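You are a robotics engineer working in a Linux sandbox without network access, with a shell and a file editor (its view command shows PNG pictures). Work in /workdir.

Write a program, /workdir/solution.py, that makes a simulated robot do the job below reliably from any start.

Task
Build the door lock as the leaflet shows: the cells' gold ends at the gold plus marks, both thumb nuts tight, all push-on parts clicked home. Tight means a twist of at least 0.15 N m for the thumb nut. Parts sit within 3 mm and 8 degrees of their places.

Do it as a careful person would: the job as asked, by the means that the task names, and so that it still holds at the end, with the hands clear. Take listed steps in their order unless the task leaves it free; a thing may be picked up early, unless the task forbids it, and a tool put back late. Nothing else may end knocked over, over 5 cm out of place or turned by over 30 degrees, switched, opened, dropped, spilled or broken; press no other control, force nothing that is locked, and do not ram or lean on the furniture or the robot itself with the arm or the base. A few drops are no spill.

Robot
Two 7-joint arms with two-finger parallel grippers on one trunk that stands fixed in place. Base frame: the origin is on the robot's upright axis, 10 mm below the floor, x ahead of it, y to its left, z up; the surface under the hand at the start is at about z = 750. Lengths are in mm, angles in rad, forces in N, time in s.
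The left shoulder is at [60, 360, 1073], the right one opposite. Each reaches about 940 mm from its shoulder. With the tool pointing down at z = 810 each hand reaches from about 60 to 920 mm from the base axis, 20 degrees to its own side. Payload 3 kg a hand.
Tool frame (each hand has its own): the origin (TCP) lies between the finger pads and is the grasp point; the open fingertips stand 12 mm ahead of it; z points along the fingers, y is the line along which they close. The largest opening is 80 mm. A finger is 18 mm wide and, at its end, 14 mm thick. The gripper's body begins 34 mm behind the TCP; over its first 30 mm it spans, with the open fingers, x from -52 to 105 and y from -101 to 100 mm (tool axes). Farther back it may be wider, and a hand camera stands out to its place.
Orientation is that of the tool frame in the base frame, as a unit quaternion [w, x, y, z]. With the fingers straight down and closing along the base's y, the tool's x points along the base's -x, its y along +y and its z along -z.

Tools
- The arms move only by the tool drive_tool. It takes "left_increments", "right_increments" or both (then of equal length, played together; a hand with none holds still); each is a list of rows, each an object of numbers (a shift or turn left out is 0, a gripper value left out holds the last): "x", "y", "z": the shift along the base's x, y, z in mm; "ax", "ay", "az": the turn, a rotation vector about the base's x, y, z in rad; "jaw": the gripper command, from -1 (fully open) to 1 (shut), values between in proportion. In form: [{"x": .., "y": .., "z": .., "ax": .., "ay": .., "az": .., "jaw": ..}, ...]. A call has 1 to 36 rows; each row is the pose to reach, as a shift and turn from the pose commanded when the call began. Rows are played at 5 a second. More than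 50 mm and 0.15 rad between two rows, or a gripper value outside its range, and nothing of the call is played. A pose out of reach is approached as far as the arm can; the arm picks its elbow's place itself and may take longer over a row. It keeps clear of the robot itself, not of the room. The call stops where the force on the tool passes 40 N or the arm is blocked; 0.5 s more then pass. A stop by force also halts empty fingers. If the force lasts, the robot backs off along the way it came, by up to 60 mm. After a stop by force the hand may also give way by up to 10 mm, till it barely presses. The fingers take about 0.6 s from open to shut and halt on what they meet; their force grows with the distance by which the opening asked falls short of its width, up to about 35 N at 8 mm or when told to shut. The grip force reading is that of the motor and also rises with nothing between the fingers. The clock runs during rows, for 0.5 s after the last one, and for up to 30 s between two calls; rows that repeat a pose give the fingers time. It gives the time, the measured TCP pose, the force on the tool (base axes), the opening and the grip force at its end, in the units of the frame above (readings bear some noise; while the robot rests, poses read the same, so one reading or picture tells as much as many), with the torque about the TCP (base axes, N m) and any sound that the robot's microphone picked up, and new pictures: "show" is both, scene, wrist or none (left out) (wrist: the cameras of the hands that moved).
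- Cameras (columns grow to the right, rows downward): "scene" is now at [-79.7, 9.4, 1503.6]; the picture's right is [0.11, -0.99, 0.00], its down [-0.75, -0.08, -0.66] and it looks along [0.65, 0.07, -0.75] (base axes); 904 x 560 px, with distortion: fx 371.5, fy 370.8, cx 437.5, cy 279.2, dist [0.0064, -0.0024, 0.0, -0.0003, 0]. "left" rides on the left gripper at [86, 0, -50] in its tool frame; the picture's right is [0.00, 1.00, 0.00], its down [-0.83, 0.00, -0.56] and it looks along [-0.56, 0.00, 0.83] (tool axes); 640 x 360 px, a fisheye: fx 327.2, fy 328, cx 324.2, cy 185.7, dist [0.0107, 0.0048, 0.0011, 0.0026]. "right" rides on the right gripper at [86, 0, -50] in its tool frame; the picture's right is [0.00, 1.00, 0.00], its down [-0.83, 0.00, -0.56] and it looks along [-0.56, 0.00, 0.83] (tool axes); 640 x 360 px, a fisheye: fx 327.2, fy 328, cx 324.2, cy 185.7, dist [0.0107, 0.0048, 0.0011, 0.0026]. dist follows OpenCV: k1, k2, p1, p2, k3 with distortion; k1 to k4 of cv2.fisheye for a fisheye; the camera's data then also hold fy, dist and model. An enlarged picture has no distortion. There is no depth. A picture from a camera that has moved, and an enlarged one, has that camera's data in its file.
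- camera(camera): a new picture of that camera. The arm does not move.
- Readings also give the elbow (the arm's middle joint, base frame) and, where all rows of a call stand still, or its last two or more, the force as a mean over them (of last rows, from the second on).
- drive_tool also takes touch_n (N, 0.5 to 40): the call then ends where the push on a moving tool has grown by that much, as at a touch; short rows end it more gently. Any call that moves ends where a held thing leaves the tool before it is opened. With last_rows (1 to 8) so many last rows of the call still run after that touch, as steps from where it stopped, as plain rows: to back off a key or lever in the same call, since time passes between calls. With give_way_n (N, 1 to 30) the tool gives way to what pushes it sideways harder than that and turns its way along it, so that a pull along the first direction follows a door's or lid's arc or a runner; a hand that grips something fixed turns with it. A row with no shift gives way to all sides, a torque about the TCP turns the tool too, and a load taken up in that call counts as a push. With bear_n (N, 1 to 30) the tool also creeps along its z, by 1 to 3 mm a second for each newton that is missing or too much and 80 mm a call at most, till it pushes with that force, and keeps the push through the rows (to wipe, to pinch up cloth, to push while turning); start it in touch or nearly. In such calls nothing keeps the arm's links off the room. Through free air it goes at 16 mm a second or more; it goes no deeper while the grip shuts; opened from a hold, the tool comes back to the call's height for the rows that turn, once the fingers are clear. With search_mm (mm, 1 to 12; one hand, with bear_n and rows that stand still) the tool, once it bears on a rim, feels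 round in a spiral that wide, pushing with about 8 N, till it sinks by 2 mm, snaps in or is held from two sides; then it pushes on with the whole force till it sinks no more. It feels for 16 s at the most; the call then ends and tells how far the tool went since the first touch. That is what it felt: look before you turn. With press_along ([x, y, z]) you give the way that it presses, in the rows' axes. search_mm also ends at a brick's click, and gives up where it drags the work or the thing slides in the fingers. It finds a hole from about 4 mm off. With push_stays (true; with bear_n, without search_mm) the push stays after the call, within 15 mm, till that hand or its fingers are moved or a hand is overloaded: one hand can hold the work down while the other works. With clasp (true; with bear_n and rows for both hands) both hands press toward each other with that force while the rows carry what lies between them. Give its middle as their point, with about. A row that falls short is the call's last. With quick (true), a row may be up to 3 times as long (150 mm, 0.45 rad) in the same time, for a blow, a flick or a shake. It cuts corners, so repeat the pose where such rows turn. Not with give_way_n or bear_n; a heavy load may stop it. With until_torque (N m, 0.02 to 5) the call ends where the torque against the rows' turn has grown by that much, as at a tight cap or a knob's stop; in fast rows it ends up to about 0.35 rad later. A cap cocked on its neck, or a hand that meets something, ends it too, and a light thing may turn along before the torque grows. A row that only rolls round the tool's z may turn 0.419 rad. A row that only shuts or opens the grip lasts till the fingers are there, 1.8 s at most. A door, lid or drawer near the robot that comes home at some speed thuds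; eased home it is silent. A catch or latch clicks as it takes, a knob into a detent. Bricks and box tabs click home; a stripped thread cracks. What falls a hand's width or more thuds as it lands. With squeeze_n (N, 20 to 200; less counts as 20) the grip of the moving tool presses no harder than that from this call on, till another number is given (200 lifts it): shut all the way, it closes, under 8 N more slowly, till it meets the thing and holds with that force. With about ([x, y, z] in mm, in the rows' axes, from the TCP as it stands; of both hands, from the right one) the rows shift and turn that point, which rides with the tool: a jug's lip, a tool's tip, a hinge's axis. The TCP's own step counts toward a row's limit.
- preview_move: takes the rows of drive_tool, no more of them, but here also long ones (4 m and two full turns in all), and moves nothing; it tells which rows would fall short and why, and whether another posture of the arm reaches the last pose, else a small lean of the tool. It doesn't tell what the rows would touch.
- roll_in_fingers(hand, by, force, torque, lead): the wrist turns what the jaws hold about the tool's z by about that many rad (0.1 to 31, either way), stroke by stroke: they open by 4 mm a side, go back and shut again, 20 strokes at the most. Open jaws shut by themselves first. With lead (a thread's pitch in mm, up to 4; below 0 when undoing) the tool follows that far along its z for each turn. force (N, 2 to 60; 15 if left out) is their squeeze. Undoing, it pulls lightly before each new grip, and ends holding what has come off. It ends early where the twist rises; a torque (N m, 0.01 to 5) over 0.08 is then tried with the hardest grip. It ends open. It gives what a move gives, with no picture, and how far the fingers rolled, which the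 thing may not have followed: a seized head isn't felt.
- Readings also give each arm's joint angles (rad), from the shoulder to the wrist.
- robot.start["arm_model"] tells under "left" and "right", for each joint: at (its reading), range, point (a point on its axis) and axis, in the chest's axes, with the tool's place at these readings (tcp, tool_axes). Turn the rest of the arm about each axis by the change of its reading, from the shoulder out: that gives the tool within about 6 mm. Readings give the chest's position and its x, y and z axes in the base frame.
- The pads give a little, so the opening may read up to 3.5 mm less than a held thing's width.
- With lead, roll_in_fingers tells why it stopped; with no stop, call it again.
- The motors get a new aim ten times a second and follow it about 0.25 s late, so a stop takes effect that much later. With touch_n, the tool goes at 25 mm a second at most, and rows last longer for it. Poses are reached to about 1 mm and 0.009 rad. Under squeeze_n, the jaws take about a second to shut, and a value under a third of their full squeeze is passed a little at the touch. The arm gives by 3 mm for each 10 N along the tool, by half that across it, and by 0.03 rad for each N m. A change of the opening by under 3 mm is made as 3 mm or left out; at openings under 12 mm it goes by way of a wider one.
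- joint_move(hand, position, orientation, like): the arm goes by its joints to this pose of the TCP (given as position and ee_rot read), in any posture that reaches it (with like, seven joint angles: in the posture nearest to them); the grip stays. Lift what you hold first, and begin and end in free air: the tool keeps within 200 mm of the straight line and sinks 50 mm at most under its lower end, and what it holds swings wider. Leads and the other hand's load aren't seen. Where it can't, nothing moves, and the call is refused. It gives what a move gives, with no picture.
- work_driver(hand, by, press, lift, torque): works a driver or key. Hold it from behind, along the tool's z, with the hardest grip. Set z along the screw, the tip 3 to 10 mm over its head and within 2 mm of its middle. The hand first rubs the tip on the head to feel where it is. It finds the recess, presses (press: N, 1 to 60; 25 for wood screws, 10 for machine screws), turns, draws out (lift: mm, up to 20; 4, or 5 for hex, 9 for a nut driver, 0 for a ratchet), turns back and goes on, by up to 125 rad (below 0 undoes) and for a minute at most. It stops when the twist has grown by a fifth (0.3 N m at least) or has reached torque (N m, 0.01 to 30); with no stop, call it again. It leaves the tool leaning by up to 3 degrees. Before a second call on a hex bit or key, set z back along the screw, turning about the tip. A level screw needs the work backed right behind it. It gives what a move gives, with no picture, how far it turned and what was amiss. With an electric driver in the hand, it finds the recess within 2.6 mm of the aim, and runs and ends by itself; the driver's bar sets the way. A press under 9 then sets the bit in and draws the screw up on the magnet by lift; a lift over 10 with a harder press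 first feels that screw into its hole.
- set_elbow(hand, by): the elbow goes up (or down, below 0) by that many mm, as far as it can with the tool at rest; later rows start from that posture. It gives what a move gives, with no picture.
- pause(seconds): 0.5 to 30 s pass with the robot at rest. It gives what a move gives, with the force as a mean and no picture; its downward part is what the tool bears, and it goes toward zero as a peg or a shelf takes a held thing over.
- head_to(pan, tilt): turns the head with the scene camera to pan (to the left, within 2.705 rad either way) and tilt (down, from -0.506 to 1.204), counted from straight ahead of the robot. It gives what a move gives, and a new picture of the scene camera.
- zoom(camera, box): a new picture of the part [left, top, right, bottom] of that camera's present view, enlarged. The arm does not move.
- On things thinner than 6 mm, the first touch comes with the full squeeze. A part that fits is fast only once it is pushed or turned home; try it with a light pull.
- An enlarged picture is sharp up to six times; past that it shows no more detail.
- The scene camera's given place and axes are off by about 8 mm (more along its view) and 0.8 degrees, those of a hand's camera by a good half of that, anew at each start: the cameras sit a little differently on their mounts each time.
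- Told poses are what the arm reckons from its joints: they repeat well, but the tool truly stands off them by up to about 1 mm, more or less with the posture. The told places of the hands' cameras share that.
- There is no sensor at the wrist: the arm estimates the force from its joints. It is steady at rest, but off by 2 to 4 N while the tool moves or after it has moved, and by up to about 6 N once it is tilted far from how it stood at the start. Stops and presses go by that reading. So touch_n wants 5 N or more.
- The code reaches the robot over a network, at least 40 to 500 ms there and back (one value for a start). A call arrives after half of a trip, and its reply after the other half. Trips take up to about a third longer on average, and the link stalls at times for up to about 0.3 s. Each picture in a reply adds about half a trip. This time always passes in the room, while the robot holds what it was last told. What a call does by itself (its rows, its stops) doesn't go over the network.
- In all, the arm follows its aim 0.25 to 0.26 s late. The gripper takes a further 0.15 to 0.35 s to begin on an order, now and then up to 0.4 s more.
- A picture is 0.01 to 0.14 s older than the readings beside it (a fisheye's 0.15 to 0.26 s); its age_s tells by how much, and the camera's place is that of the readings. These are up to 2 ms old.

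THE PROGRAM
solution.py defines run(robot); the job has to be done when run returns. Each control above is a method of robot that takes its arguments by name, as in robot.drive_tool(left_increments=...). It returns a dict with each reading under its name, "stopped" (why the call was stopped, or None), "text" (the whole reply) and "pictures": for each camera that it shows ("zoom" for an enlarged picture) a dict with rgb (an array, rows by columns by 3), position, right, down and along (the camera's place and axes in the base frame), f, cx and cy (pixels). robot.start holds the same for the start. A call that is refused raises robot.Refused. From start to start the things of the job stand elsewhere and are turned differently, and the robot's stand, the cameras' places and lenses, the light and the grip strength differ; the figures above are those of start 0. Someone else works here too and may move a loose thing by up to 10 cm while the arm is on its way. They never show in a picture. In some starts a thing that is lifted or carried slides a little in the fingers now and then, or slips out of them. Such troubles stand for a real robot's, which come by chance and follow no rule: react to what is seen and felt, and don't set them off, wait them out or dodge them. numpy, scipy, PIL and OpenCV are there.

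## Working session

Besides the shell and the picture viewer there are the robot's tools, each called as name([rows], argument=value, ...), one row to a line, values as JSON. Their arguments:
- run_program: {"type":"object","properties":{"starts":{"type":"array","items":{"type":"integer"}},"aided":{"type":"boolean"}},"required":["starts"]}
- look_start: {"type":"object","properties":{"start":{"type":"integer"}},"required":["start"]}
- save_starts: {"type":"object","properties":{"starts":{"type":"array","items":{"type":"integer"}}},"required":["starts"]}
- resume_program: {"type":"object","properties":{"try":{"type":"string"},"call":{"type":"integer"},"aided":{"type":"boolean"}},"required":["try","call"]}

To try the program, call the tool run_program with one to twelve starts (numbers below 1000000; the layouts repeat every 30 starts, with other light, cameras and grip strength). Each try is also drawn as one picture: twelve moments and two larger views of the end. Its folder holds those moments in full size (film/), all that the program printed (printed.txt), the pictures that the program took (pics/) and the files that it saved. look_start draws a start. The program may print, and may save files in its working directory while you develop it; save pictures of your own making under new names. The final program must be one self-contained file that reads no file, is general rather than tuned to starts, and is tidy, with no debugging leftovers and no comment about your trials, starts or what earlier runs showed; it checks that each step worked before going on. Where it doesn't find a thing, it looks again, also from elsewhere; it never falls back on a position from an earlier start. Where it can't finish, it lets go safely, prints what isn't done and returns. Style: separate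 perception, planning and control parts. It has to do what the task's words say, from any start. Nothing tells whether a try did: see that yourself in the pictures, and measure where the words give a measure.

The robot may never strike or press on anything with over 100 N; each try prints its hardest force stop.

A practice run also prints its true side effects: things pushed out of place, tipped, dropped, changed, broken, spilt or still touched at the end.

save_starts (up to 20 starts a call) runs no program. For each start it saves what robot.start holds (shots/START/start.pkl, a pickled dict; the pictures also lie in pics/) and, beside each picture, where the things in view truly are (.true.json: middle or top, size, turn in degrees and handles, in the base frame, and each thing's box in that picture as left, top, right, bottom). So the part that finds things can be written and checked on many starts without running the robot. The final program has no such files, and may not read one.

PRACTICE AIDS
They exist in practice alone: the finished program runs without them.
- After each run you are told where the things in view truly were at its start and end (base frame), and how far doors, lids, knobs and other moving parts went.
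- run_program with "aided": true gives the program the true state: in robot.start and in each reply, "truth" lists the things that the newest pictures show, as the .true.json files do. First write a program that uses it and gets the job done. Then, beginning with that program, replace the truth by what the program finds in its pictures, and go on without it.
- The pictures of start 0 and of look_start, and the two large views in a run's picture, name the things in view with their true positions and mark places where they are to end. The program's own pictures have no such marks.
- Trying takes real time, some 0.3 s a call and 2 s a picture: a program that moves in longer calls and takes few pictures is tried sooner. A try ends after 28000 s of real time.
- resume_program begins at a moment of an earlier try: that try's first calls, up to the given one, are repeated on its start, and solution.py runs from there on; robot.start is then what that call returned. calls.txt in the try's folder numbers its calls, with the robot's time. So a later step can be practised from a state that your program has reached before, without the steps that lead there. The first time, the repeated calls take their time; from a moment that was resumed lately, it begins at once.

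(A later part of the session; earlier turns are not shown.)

run_program(starts=[180,181,182,183,184,185,186,187,188,189,190,191])

```text
start 180: the program ran to its end; ended at 1366 s after 507 calls; force stops 0; side effects: none; picture: runs/041_start180/film.png
truly, at the start (base frame, mm): door lock case middle [573.0, 105.0, 768.0], turned -66.0 degrees; steel deadbolt middle [707.0, 404.0, 759.0], turned 76.0 degrees; black spindle gear middle [807.0, 176.0, 767.0], turned 141.0 degrees; white drive gear middle [685.0, 266.0, 758.0], turned -77.0 degrees; yellow worm gear middle [790.0, 269.0, 758.0], turned -149.0 degrees; green circuit board middle [526.0, 430.0, 755.0], turned 6.0 degrees; gear cover middle [788.0, 0.0, 761.0], turned -114.0 degrees; penlight cell middle [678.0, -182.0, 760.0], turned -92.0 degrees; penlight cell middle [677.0, -214.0, 760.0], turned -92.0 degrees; penlight cell middle [676.0, -246.0, 760.0], turned -92.0 degrees; penlight cell middle [675.0, -278.0, 760.0], turned -92.0 degrees; small motor middle [514.0, 277.0, 757.0], turned -116.0 degrees; red heat sensor middle [747.0, 346.0, 755.0], turned -23.0 degrees; thumb nut middle [524.0, -30.0, 755.0], turned 90.0 degrees; thumb nut middle [404.0, -231.0, 755.0], turned -156.0 degrees; bronze knob middle [541.0, -398.0, 757.0], turned -139.0 degrees
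truly, at the end (base frame, mm): door lock case middle [573.0, 105.0, 768.0], turned -66.0 degrees; steel deadbolt middle [573.0, 187.0, 763.0], turned -66.0 degrees; black spindle gear middle [549.0, 154.0, 772.0], turned 121.0 degrees; white drive gear middle [563.0, 122.0, 763.0], turned -82.0 degrees; yellow worm gear middle [554.0, 100.0, 763.0], turned -145.0 degrees; green circuit board middle [599.0, 129.0, 764.0], turned -66.0 degrees; gear cover middle [788.0, 0.0, 761.0], turned -114.0 degrees; penlight cell middle [678.0, -182.0, 760.0], turned -92.0 degrees; penlight cell middle [677.0, -214.0, 760.0], turned -92.0 degrees; penlight cell middle [676.0, -246.0, 760.0], turned -92.0 degrees; penlight cell middle [675.0, -278.0, 760.0], turned -92.0 degrees; small motor middle [514.0, 277.0, 757.0], turned -116.0 degrees; red heat sensor middle [526.0, 171.0, 760.0], turned 179.0 degrees; thumb nut middle [524.0, -30.0, 755.0], turned 90.0 degrees; thumb nut middle [404.0, -231.0, 755.0], turned -156.0 degrees; bronze knob middle [541.0, -398.0, 757.0], turned -139.0 degrees
#507 Not done: sensor, motor, gear cover, thumb nut, thumb nut, b

start 181: the program ran to its end; ended at 1438 s after 746 calls; force stops 0; side effects: none; picture: runs/041_start181/film.png
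truly, at the start (base frame, mm): door lock case middle [714.0, -107.0, 755.0], turned -4.0 degrees; steel deadbolt middle [578.0, 33.0, 745.0], turned -177.0 degrees; black spindle gear middle [453.0, -82.0, 754.0], turned -76.0 degrees; white drive gear middle [792.0, 28.0, 745.0], turned 83.0 degrees; yellow worm gear middle [689.0, 357.0, 745.0], turned -34.0 degrees; green circuit board middle [736.0, 282.0, 742.0], turned -145.0 degrees; gear cover middle [850.0, 166.0, 748.0], turned 13.0 degrees; penlight cell middle [641.0, -210.0, 747.0], turned -91.0 degrees; penlight cell middle [641.0, -244.0, 747.0], turned -91.0 degrees; penlight cell middle [640.0, -278.0, 747.0], turned -91.0 degrees; penlight cell middle [640.0, -312.0, 747.0], turned -91.0 degrees; small motor middle [648.0, 130.0, 743.0], turned 139.0 degrees; red heat sensor middle [835.0, 280.0, 742.0], turned 62.0 degrees; thumb nut middle [499.0, -308.0, 742.0], turned 139.0 degrees; thumb nut middle [582.0, -433.0, 742.0], turned 121.0 degrees; bronze knob middle [583.0, -584.0, 744.0], turned -97.0 degrees
truly, at the end (base frame, mm): door lock case middle [483.0, 158.0, 755.0], turned -5.0 degrees; steel deadbolt middle [409.0, 199.0, 750.0], turned -5.0 degrees; black spindle gear middle [427.0, 161.0, 759.0], turned -55.0 degrees; white drive gear middle [462.0, 158.0, 750.0], turned 175.0 degrees; yellow worm gear middle [478.0, 139.0, 750.0], turned -39.0 degrees; green circuit board middle [474.0, 194.0, 751.0], turned -4.0 degrees; gear cover middle [441.0, 162.0, 762.0], turned -5.0 degrees; penlight cell middle [516.0, 135.0, 748.0], turned -5.0 degrees; penlight cell middle [533.0, 134.0, 748.0], turned 175.0 degrees; penlight cell middle [550.0, 133.0, 748.0], turned -4.0 degrees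; penlight cell middle [567.0, 131.0, 748.0], turned 176.0 degrees; small motor middle [460.0, 121.0, 748.0], turned -4.0 degrees; red heat sensor middle [418.0, 123.0, 749.0], turned -22.0 degrees; thumb nut middle [489.0, 166.0, 771.0], turned 165.0 degrees; thumb nut middle [393.0, 124.0, 771.0], turned 174.0 degrees; bronze knob middle [427.0, 161.0, 774.0], turned -8.0 degrees
#746 The door lock is built.

start 182: the program ran to its end; ended at 1376 s after 818 calls; force stops 0; side effects: none; picture: runs/041_start182/film.png
truly, at the start (base frame, mm): door lock case middle [731.0, 100.0, 762.0], turned -84.0 degrees; steel deadbolt middle [570.0, 324.0, 752.0], turned 121.0 degrees; black spindle gear middle [861.0, 55.0, 761.0], turned 128.0 degrees; white drive gear middle [560.0, 165.0, 752.0], turned -130.0 degrees; yellow worm gear middle [828.0, 456.0, 752.0], turned 89.0 degrees; green circuit board middle [749.0, 541.0, 748.0], turned 16.0 degrees; gear cover middle [732.0, 363.0, 755.0], turned -106.0 degrees; penlight cell middle [644.0, -72.0, 753.0], turned -66.0 degrees; penlight cell middle [656.0, -101.0, 753.0], turned -66.0 degrees; penlight cell middle [669.0, -129.0, 753.0], turned -66.0 degrees; penlight cell middle [681.0, -158.0, 753.0], turned -66.0 degrees; small motor middle [530.0, 559.0, 750.0], turned 108.0 degrees; red heat sensor middle [561.0, 258.0, 748.0], turned 32.0 degrees; thumb nut middle [499.0, -63.0, 748.0], turned 137.0 degrees; thumb nut middle [560.0, -259.0, 748.0], turned 159.0 degrees; bronze knob middle [610.0, 55.0, 750.0], turned -79.0 degrees
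truly, at the end (base frame, mm): door lock case middle [437.0, 95.0, 762.0], turned -84.0 degrees; steel deadbolt middle [465.0, 180.0, 757.0], turned -84.0 degrees; black spindle gear middle [429.0, 153.0, 766.0], turned 124.0 degrees; white drive gear middle [433.0, 117.0, 757.0], turned -117.0 degrees; yellow worm gear middle [416.0, 97.0, 757.0], turned 62.0 degrees; green circuit board middle [472.0, 112.0, 758.0], turned -84.0 degrees; gear cover middle [433.0, 138.0, 770.0], turned -84.0 degrees; penlight cell middle [423.0, 21.0, 754.0], turned -84.0 degrees; penlight cell middle [419.0, 57.0, 754.0], turned -84.0 degrees; penlight cell middle [421.0, 39.0, 754.0], turned 96.0 degrees; penlight cell middle [425.0, 2.0, 754.0], turned 96.0 degrees; small motor middle [394.0, 111.0, 755.0], turned -85.0 degrees; red heat sensor middle [388.0, 156.0, 756.0], turned -115.0 degrees; thumb nut middle [384.0, 182.0, 779.0], turned 90.0 degrees; thumb nut middle [446.0, 90.0, 779.0], turned 116.0 degrees; bronze knob middle [429.0, 153.0, 782.0], turned -72.0 degrees
#818 The door lock is built.

start 183: the program ran to its end; ended at 1306 s after 733 calls; force stops 0; side effects: none; picture: runs/041_start183/film.png
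truly, at the start (base frame, mm): door lock case middle [639.0, 54.0, 761.0], turned -170.0 degrees; steel deadbolt middle [807.0, 178.0, 751.0], turned 115.0 degrees; black spindle gear middle [720.0, 517.0, 760.0], turned -140.0 degrees; white drive gear middle [882.0, 178.0, 750.0], turned -112.0 degrees; yellow worm gear middle [710.0, 215.0, 750.0], turned -9.0 degrees; green circuit board middle [622.0, 312.0, 747.0], turned -61.0 degrees; gear cover middle [489.0, 404.0, 753.0], turned 4.0 degrees; penlight cell middle [703.0, -108.0, 752.0], turned -68.0 degrees; penlight cell middle [715.0, -139.0, 752.0], turned -68.0 degrees; penlight cell middle [728.0, -171.0, 752.0], turned -68.0 degrees; penlight cell middle [740.0, -202.0, 752.0], turned -68.0 degrees; small motor middle [816.0, 286.0, 749.0], turned -145.0 degrees; red heat sensor middle [667.0, 384.0, 747.0], turned -92.0 degrees; thumb nut middle [589.0, -128.0, 747.0], turned -178.0 degrees; thumb nut middle [517.0, -169.0, 747.0], turned 39.0 degrees; bronze knob middle [910.0, -144.0, 749.0], turned 166.0 degrees
truly, at the end (base frame, mm): door lock case middle [561.0, 60.0, 761.0], turned -170.0 degrees; steel deadbolt middle [647.0, 38.0, 756.0], turned -171.0 degrees; black spindle gear middle [619.0, 72.0, 765.0], turned 173.0 degrees; white drive gear middle [582.0, 66.0, 755.0], turned -23.0 degrees; yellow worm gear middle [561.0, 81.0, 755.0], turned -69.0 degrees; green circuit board middle [579.0, 26.0, 756.0], turned -170.0 degrees; gear cover middle [604.0, 68.0, 769.0], turned -171.0 degrees; penlight cell middle [521.0, 77.0, 753.0], turned -170.0 degrees; penlight cell middle [503.0, 74.0, 753.0], turned 10.0 degrees; penlight cell middle [467.0, 68.0, 753.0], turned 9.0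 degrees; penlight cell middle [485.0, 71.0, 753.0], turned -170.0 degrees; small motor middle [575.0, 105.0, 754.0], turned -170.0 degrees; red heat sensor middle [619.0, 114.0, 755.0], turned -50.0 degrees; thumb nut middle [645.0, 119.0, 777.0], turned 180.0 degrees; thumb nut middle [556.0, 51.0, 777.0], turned 18.0 degrees; bronze knob middle [619.0, 72.0, 781.0], turned -169.0 degrees
#733 The door lock is built.

start 184: the program ran to its end; ended at 1147 s after 681 calls; force stops 0; side effects: none; picture: runs/041_start184/film.png
truly, at the start (base frame, mm): door lock case middle [603.0, -144.0, 751.0], turned -11.0 degrees; steel deadbolt middle [539.0, -268.0, 740.0], turned -45.0 degrees; black spindle gear middle [874.0, 303.0, 749.0], turned 172.0 degrees; white drive gear middle [518.0, 8.0, 740.0], turned -88.0 degrees; yellow worm gear middle [513.0, 177.0, 740.0], turned -71.0 degrees; green circuit board middle [735.0, -21.0, 737.0], turned 179.0 degrees; gear cover middle [809.0, 75.0, 743.0], turned 87.0 degrees; penlight cell middle [636.0, -273.0, 742.0], turned -90.0 degrees; penlight cell middle [636.0, -304.0, 742.0], turned -90.0 degrees; penlight cell middle [635.0, -335.0, 742.0], turned -90.0 degrees; penlight cell middle [635.0, -366.0, 742.0], turned -90.0 degrees; small motor middle [578.0, 67.0, 738.0], turned -47.0 degrees; red heat sensor middle [540.0, 123.0, 736.0], turned -36.0 degrees; thumb nut middle [460.0, -237.0, 736.0], turned -106.0 degrees; thumb nut middle [393.0, -307.0, 736.0], turned -39.0 degrees; bronze knob middle [573.0, -546.0, 739.0], turned 59.0 degrees
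truly, at the end (base frame, mm): door lock case middle [519.0, -120.0, 751.0], turned -12.0 degrees; steel deadbolt middle [446.0, -66.0, 746.0], turned -12.0 degrees; black spindle gear middle [460.0, -109.0, 755.0], turned 129.0 degrees; white drive gear middle [498.0, -117.0, 745.0], turned 4.0 degrees; yellow worm gear middle [512.0, -140.0, 745.0], turned -113.0 degrees; green circuit board middle [516.0, -81.0, 746.0], turned -13.0 degrees; gear cover middle [476.0, -110.0, 759.0], turned -12.0 degrees; penlight cell middle [569.0, -154.0, 743.0], turned 168.0 degrees; penlight cell middle [551.0, -149.0, 743.0], turned -12.0 degrees; penlight cell middle [587.0, -157.0, 743.0], turned -12.0 degrees; penlight cell middle [605.0, -161.0, 743.0], turned 168.0 degrees; small motor middle [490.0, -156.0, 744.0], turned -13.0 degrees; red heat sensor middle [446.0, -148.0, 745.0], turned -55.0 degrees; thumb nut middle [419.0, -144.0, 768.0], turned -112.0 degrees; thumb nut middle [527.0, -113.0, 768.0], turned -30.0 degrees; bronze knob middle [460.0, -109.0, 771.0], turned 106.0 degrees
#681 The door lock is built.

start 185: the program ran to its end; ended at 1171 s after 741 calls; force stops 0; side effects: none; picture: runs/041_start185/film.png
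truly, at the start (base frame, mm): door lock case middle [755.0, -8.0, 770.0], turned -1.0 degrees; steel deadbolt middle [661.0, 185.0, 760.0], turned 134.0 degrees; black spindle gear middle [464.0, 480.0, 769.0], turned 148.0 degrees; white drive gear middle [633.0, 269.0, 759.0], turned 44.0 degrees; yellow worm gear middle [807.0, 169.0, 759.0], turned -114.0 degrees; green circuit board middle [460.0, 106.0, 756.0], turned -85.0 degrees; gear cover middle [816.0, 408.0, 763.0], turned 55.0 degrees; penlight cell middle [720.0, -154.0, 761.0], turned -91.0 degrees; penlight cell middle [719.0, -188.0, 761.0], turned -91.0 degrees; penlight cell middle [719.0, -223.0, 761.0], turned -91.0 degrees; penlight cell middle [718.0, -258.0, 761.0], turned -91.0 degrees; small motor middle [819.0, 109.0, 758.0], turned 149.0 degrees; red heat sensor middle [497.0, 407.0, 756.0], turned -109.0 degrees; thumb nut middle [493.0, -45.0, 756.0], turned -2.0 degrees; thumb nut middle [482.0, -103.0, 756.0], turned 16.0 degrees; bronze knob middle [548.0, -458.0, 758.0], turned 167.0 degrees
truly, at the end (base frame, mm): door lock case middle [621.0, 19.0, 770.0], turned -30.0 degrees; steel deadbolt middle [568.0, 93.0, 765.0], turned -30.0 degrees; black spindle gear middle [567.0, 47.0, 774.0], turned 88.0 degrees; white drive gear middle [601.0, 29.0, 765.0], turned 19.0 degrees; yellow worm gear middle [608.0, 3.0, 765.0], turned -109.0 degrees; green circuit board middle [630.0, 58.0, 765.0], turned -30.0 degrees; gear cover middle [583.0, 42.0, 778.0], turned -30.0 degrees; penlight cell middle [643.0, -19.0, 762.0], turned -30.0 degrees; penlight cell middle [692.0, -47.0, 762.0], turned 150.0 degrees; penlight cell middle [659.0, -28.0, 762.0], turned 150.0 degrees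; penlight cell middle [675.0, -38.0, 762.0], turned -29.0 degrees; small motor middle [582.0, -7.0, 763.0], turned -30.0 degrees; red heat sensor middle [542.0, 14.0, 764.0], turned -45.0 degrees; thumb nut middle [631.0, 23.0, 787.0], turned -179.0 degrees; thumb nut middle [518.0, 27.0, 787.0], turned -146.0 degrees; bronze knob middle [567.0, 47.0, 791.0], turned -148.0 degrees
#741 The door lock is built.

start 186: the program ran to its end; ended at 1215 s after 722 calls; force stops 0; side effects: none; picture: runs/041_start186/film.png
truly, at the start (base frame, mm): door lock case middle [781.0, 172.0, 756.0], turned 163.0 degrees; steel deadbolt middle [800.0, 519.0, 746.0], turned 40.0 degrees; black spindle gear middle [590.0, -46.0, 755.0], turned -96.0 degrees; white drive gear middle [506.0, 133.0, 745.0], turned -170.0 degrees; yellow worm gear middle [608.0, 432.0, 745.0], turned 147.0 degrees; green circuit board middle [664.0, 617.0, 742.0], turned -116.0 degrees; gear cover middle [792.0, 379.0, 749.0], turned -58.0 degrees; penlight cell middle [753.0, -54.0, 746.0], turned -81.0 degrees; penlight cell middle [758.0, -86.0, 746.0], turned -81.0 degrees; penlight cell middle [763.0, -119.0, 746.0], turned -81.0 degrees; penlight cell middle [768.0, -152.0, 746.0], turned -81.0 degrees; small motor middle [629.0, 363.0, 743.0], turned 1.0 degrees; red heat sensor middle [500.0, 242.0, 742.0], turned -97.0 degrees; thumb nut middle [799.0, 13.0, 742.0], turned 120.0 degrees; thumb nut middle [685.0, -53.0, 742.0], turned 158.0 degrees; bronze knob middle [568.0, 122.0, 744.0], turned -112.0 degrees
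truly, at the end (base frame, mm): door lock case middle [457.0, -59.0, 756.0], turned 102.0 degrees; steel deadbolt middle [438.0, -149.0, 751.0], turned 103.0 degrees; black spindle gear middle [472.0, -119.0, 760.0], turned -117.0 degrees; white drive gear middle [464.0, -82.0, 751.0], turned -143.0 degrees; yellow worm gear middle [479.0, -58.0, 751.0], turned 114.0 degrees; green circuit board middle [423.0, -80.0, 751.0], turned 102.0 degrees; gear cover middle [466.0, -104.0, 764.0], turned 102.0 degrees; penlight cell middle [472.0, -17.0, 748.0], turned 102.0 degrees; penlight cell middle [468.0, 2.0, 748.0], turned -78.0 degrees; penlight cell middle [464.0, 20.0, 748.0], turned 102.0 degrees; penlight cell middle [460.0, 39.0, 748.0], turned -77.0 degrees; small motor middle [503.0, -71.0, 749.0], turned 102.0 degrees; red heat sensor middle [514.0, -116.0, 750.0], turned -66.0 degrees; thumb nut middle [447.0, -55.0, 773.0], turned -73.0 degrees; thumb nut middle [521.0, -143.0, 773.0], turned -19.0 degrees; bronze knob middle [472.0, -119.0, 777.0], turned -145.0 degrees
#722 The door lock is built.

start 187: the program ran to its end; ended at 1298 s after 730 calls; force stops 2, the hardest at 84 N; side effects: none; picture: runs/041_start187/film.png
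truly, at the start (base frame, mm): door lock case middle [735.0, 182.0, 756.0], turned 6.0 degrees; steel deadbolt middle [511.0, 246.0, 745.0], turned -22.0 degrees; black spindle gear middle [828.0, 455.0, 755.0], turned 138.0 degrees; white drive gear middle [790.0, 293.0, 745.0], turned -119.0 degrees; yellow worm gear middle [569.0, 133.0, 745.0], turned -54.0 degrees; green circuit board middle [629.0, 559.0, 742.0], turned -98.0 degrees; gear cover middle [684.0, 422.0, 748.0], turned 70.0 degrees; penlight cell middle [750.0, 23.0, 747.0], turned -104.0 degrees; penlight cell middle [743.0, -7.0, 747.0], turned -104.0 degrees; penlight cell middle [735.0, -37.0, 747.0], turned -104.0 degrees; penlight cell middle [727.0, -67.0, 747.0], turned -104.0 degrees; small motor middle [467.0, 582.0, 743.0], turned 155.0 degrees; red heat sensor middle [415.0, 260.0, 742.0], turned 55.0 degrees; thumb nut middle [465.0, 25.0, 742.0], turned 102.0 degrees; thumb nut middle [463.0, -71.0, 742.0], turned -25.0 degrees; bronze knob middle [519.0, 46.0, 744.0], turned 177.0 degrees
truly, at the end (base frame, mm): door lock case middle [480.0, -203.0, 756.0], turned 36.0 degrees; steel deadbolt middle [391.0, -221.0, 751.0], turned 36.0 degrees; black spindle gear middle [432.0, -240.0, 760.0], turned 72.0 degrees; white drive gear middle [463.0, -218.0, 750.0], turned 101.0 degrees; yellow worm gear middle [490.0, -222.0, 750.0], turned -65.0 degrees; green circuit board middle [448.0, -180.0, 751.0], turned 36.0 degrees; gear cover middle [445.0, -229.0, 764.0], turned 36.0 degrees; penlight cell middle [556.0, -178.0, 748.0], turned 35.0 degrees; penlight cell middle [540.0, -189.0, 748.0], turned -144.0 degrees; penlight cell middle [571.0, -167.0, 748.0], turned -144.0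 degrees; penlight cell middle [524.0, -199.0, 748.0], turned 36.0 degrees; small motor middle [488.0, -250.0, 749.0], turned 36.0 degrees; red heat sensor middle [451.0, -278.0, 750.0], turned -56.0 degrees; thumb nut middle [430.0, -295.0, 773.0], turned 43.0 degrees; thumb nut middle [480.0, -192.0, 773.0], turned -58.0 degrees; bronze knob middle [432.0, -240.0, 777.0], turned 152.0 degrees
#730 The door lock is built.

start 188: the program ran to its end; ended at 2356 s after 1089 calls; force stops 0; side effects: none; picture: runs/041_start188/film.png
truly, at the start (base frame, mm): door lock case middle [688.0, 147.0, 754.0], turned -4.0 degrees; steel deadbolt middle [527.0, 243.0, 743.0], turned 101.0 degrees; black spindle gear middle [688.0, 454.0, 753.0], turned -63.0 degrees; white drive gear middle [851.0, 193.0, 743.0], turned 93.0 degrees; yellow worm gear middle [905.0, 361.0, 743.0], turned -97.0 degrees; green circuit board middle [589.0, 484.0, 740.0], turned 97.0 degrees; gear cover middle [717.0, 319.0, 746.0], turned -96.0 degrees; penlight cell middle [606.0, -98.0, 744.0], turned -82.0 degrees; penlight cell middle [610.0, -129.0, 744.0], turned -82.0 degrees; penlight cell middle [614.0, -159.0, 744.0], turned -82.0 degrees; penlight cell middle [619.0, -190.0, 744.0], turned -82.0 degrees; small motor middle [525.0, 141.0, 741.0], turned -2.0 degrees; red heat sensor middle [864.0, 340.0, 739.0], turned -80.0 degrees; thumb nut middle [497.0, 22.0, 739.0], turned 152.0 degrees; thumb nut middle [495.0, -158.0, 739.0], turned 22.0 degrees; bronze knob middle [720.0, -8.0, 742.0], turned 35.0 degrees
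truly, at the end (base frame, mm): door lock case middle [397.0, 79.0, 754.0], turned 82.0 degrees; steel deadbolt middle [347.0, -2.0, 749.0], turned 82.0 degrees; black spindle gear middle [390.0, 16.0, 758.0], turned -125.0 degrees; white drive gear middle [396.0, 55.0, 748.0], turned 0.0 degrees; yellow worm gear middle [418.0, 71.0, 748.0], turned -154.0 degrees; green circuit board middle [356.0, 71.0, 749.0], turned 82.0 degrees; gear cover middle [390.0, 33.0, 762.0], turned 82.0 degrees; penlight cell middle [435.0, 171.0, 746.0], turned -98.0 degrees; penlight cell middle [426.0, 114.0, 746.0], turned 82.0 degrees; penlight cell middle [429.0, 133.0, 746.0], turned -98.0 degrees; penlight cell middle [431.0, 152.0, 746.0], turned 82.0 degrees; small motor middle [436.0, 51.0, 747.0], turned 83.0 degrees; red heat sensor middle [431.0, 4.0, 748.0], turned -80.0 degrees; thumb nut middle [429.0, -24.0, 772.0], turned 177.0 degrees; thumb nut middle [389.0, 86.0, 772.0], turned 60.0 degrees; bronze knob middle [390.0, 16.0, 775.0], turned 55.0 degrees
#1089 The door lock is built.

start 189: the program ran to its end; ended at 1282 s after 774 calls; force stops 0; side effects: none; picture: runs/041_start189/film.png
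truly, at the start (base frame, mm): door lock case middle [443.0, -41.0, 764.0], turned -141.0 degrees; steel deadbolt middle [899.0, 309.0, 754.0], turned 136.0 degrees; black spindle gear middle [602.0, 135.0, 762.0], turned 2.0 degrees; white drive gear middle [793.0, 47.0, 753.0], turned 118.0 degrees; yellow worm gear middle [780.0, -44.0, 753.0], turned -3.0 degrees; green circuit board middle [595.0, 410.0, 750.0], turned 62.0 degrees; gear cover middle [711.0, 289.0, 756.0], turned 174.0 degrees; penlight cell middle [713.0, -164.0, 755.0], turned -101.0 degrees; penlight cell middle [707.0, -197.0, 755.0], turned -101.0 degrees; penlight cell middle [700.0, -230.0, 755.0], turned -101.0 degrees; penlight cell middle [694.0, -263.0, 755.0], turned -101.0 degrees; small motor middle [511.0, 119.0, 752.0], turned -105.0 degrees; red heat sensor middle [528.0, 223.0, 750.0], turned -37.0 degrees; thumb nut middle [560.0, -171.0, 750.0], turned 174.0 degrees; thumb nut middle [592.0, -268.0, 750.0], turned -48.0 degrees; bronze knob middle [823.0, -170.0, 752.0], turned 145.0 degrees
truly, at the end (base frame, mm): door lock case middle [445.0, -43.0, 764.0], turned -141.0 degrees; steel deadbolt middle [530.0, -21.0, 759.0], turned -141.0 degrees; black spindle gear middle [488.0, -5.0, 767.0], turned -23.0 degrees; white drive gear middle [460.0, -28.0, 758.0], turned 56.0 degrees; yellow worm gear middle [435.0, -25.0, 758.0], turned 5.0 degrees; green circuit board middle [477.0, -64.0, 759.0], turned -141.0 degrees; gear cover middle [478.0, -16.0, 771.0], turned -141.0 degrees; penlight cell middle [403.0, -48.0, 756.0], turned -141.0 degrees; penlight cell middle [360.0, -81.0, 756.0], turned 39.0 degrees; penlight cell middle [375.0, -71.0, 756.0], turned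 -141.0 degrees; penlight cell middle [389.0, -59.0, 756.0], turned 39.0 degrees; small motor middle [435.0, 1.0, 757.0], turned -142.0 degrees; red heat sensor middle [468.0, 30.0, 758.0], turned -68.0 degrees; thumb nut middle [445.0, -53.0, 780.0], turned -66.0 degrees; thumb nut middle [488.0, 47.0, 780.0], turned 93.0 degrees; bronze knob middle [488.0, -5.0, 783.0], turned 169.0 degrees
#774 The door lock is built.

start 190: the program ran to its end; ended at 1531 s after 853 calls; force stops 0; side effects: none; picture: runs/041_start190/film.png
truly, at the start (base frame, mm): door lock case middle [845.0, 68.0, 768.0], turned 117.0 degrees; steel deadbolt middle [536.0, 325.0, 757.0], turned 121.0 degrees; black spindle gear middle [686.0, 205.0, 766.0], turned -66.0 degrees; white drive gear middle [538.0, 150.0, 757.0], turned -168.0 degrees; yellow worm gear middle [734.0, 560.0, 757.0], turned 159.0 degrees; green circuit board middle [662.0, 342.0, 754.0], turned -129.0 degrees; gear cover middle [932.0, 422.0, 760.0], turned 140.0 degrees; penlight cell middle [758.0, -104.0, 759.0], turned -96.0 degrees; penlight cell middle [755.0, -135.0, 759.0], turned -96.0 degrees; penlight cell middle [752.0, -166.0, 759.0], turned -96.0 degrees; penlight cell middle [748.0, -197.0, 759.0], turned -96.0 degrees; small motor middle [783.0, 242.0, 756.0], turned 134.0 degrees; red heat sensor middle [626.0, 186.0, 754.0], turned -85.0 degrees; thumb nut middle [566.0, -20.0, 754.0], turned 72.0 degrees; thumb nut middle [584.0, -261.0, 754.0], turned -15.0 degrees; bronze knob middle [686.0, 26.0, 756.0], turned 136.0 degrees
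truly, at the end (base frame, mm): door lock case middle [447.0, -7.0, 768.0], turned 87.0 degrees; steel deadbolt middle [408.0, -85.0, 762.0], turned 87.0 degrees; black spindle gear middle [445.0, -65.0, 771.0], turned -86.0 degrees; white drive gear middle [448.0, -29.0, 762.0], turned -158.0 degrees; yellow worm gear middle [467.0, -12.0, 762.0], turned 121.0 degrees; green circuit board middle [411.0, -18.0, 763.0], turned 87.0 degrees; gear cover middle [445.0, -50.0, 775.0], turned 87.0 degrees; penlight cell middle [470.0, 27.0, 760.0], turned 87.0 degrees; penlight cell middle [473.0, 79.0, 760.0], turned -93.0 degrees; penlight cell middle [472.0, 63.0, 760.0], turned 87.0 degrees; penlight cell middle [471.0, 45.0, 760.0], turned -93.0 degrees; small motor middle [485.0, -29.0, 761.0], turned 87.0 degrees; red heat sensor middle [485.0, -72.0, 762.0], turned -47.0 degrees; thumb nut middle [485.0, -98.0, 783.0], turned -86.0 degrees; thumb nut middle [439.0, -1.0, 783.0], turned 17.0 degrees; bronze knob middle [445.0, -65.0, 787.0], turned 88.0 degrees
#853 The door lock is built.

start 191: the program ran to its end; ended at 1087 s after 686 calls; force stops 0; side effects: none; picture: runs/041_start191/film.png
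truly, at the start (base frame, mm): door lock case middle [510.0, 67.0, 758.0], turned 26.0 degrees; steel deadbolt middle [524.0, 521.0, 747.0], turned 129.0 degrees; black spindle gear middle [413.0, 244.0, 756.0], turned 112.0 degrees; white drive gear middle [536.0, 380.0, 746.0], turned 116.0 degrees; yellow worm gear middle [718.0, 232.0, 746.0], turned -86.0 degrees; green circuit board middle [725.0, 109.0, 743.0], turned 119.0 degrees; gear cover middle [781.0, 409.0, 750.0], turned -29.0 degrees; penlight cell middle [591.0, -88.0, 748.0], turned -75.0 degrees; penlight cell middle [600.0, -121.0, 748.0], turned -75.0 degrees; penlight cell middle [609.0, -153.0, 748.0], turned -75.0 degrees; penlight cell middle [617.0, -185.0, 748.0], turned -75.0 degrees; small motor middle [534.0, 199.0, 744.0], turned 177.0 degrees; red heat sensor middle [629.0, 319.0, 743.0], turned -64.0 degrees; thumb nut middle [482.0, -68.0, 743.0], turned 8.0 degrees; thumb nut middle [398.0, -114.0, 743.0], turned -29.0 degrees; bronze knob middle [729.0, -142.0, 745.0], turned -164.0 degrees
truly, at the end (base frame, mm): door lock case middle [507.0, 69.0, 758.0], turned 26.0 degrees; steel deadbolt middle [413.0, 67.0, 752.0], turned 26.0 degrees; black spindle gear middle [452.0, 40.0, 761.0], turned 88.0 degrees; white drive gear middle [487.0, 57.0, 752.0], turned -40.0 degrees; yellow worm gear middle [513.0, 47.0, 752.0], turned -143.0 degrees; green circuit board middle [479.0, 98.0, 753.0], turned 25.0 degrees; gear cover middle [465.0, 49.0, 766.0], turned 26.0 degrees; penlight cell middle [552.0, 63.0, 749.0], turned 25.0 degrees; penlight cell middle [570.0, 73.0, 749.0], turned -154.0 degrees; penlight cell middle [604.0, 89.0, 749.0], turned -155.0 degrees; penlight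 cell middle [587.0, 82.0, 749.0], turned 26.0 degrees; small motor middle [506.0, 20.0, 750.0], turned 27.0 degrees; red heat sensor middle [465.0, -2.0, 751.0], turned -49.0 degrees; thumb nut middle [440.0, -15.0, 775.0], turned 54.0 degrees; thumb nut middle [509.0, 79.0, 775.0], turned 39.0 degrees; bronze knob middle [452.0, 40.0, 778.0], turned -139.0 degrees
#686 The door lock is built.
```

```bash
cd /workdir && grep -n "== 6" runs/041_start180/trace.txt | head; awk '/== 6 /{f=1} f' runs/041_start180/trace.txt | cut -c1-220 | head -120
```

```text
(no output)
```

```bash
cd /workdir && grep -nE "Setback|DROP|hunt|twist False|passed its limit| feel |pop|touched" runs/041_start187/trace.txt | cut -c1-260
```

```text
111:#136 294s        feel 0 None [-0.1  2.2  0.6] [-0.3  0.  -0.6] ['the left tool went since the first touch: [0.1, 1.8, -12.0]']
147:#175 373s    ! drive_tool stopped in row 3 (right hand): the force on the tool passed its limit at 84 N (the readings are from after the stop); the commanded pose is now the measured one
148:#175 375s        feel 0 None [-0.2  0.2  2.5] [-1.3 -1.6 -0.1] ['the right tool went since the first touch: [-0.5, 0.3, -2.1]']
151:#177 376s    ! drive_tool stopped in row 1 (right hand): the force on the tool passed its limit at 62 N (the readings are from after the stop); the commanded pose is now the measured one
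225:#260 541s        feel 0 None [-1.1 -0.   5.8] [-0.4 -0.7  0.8] ['the right tool went since the first touch: [-0.4, -0.7, -3.9]']
```

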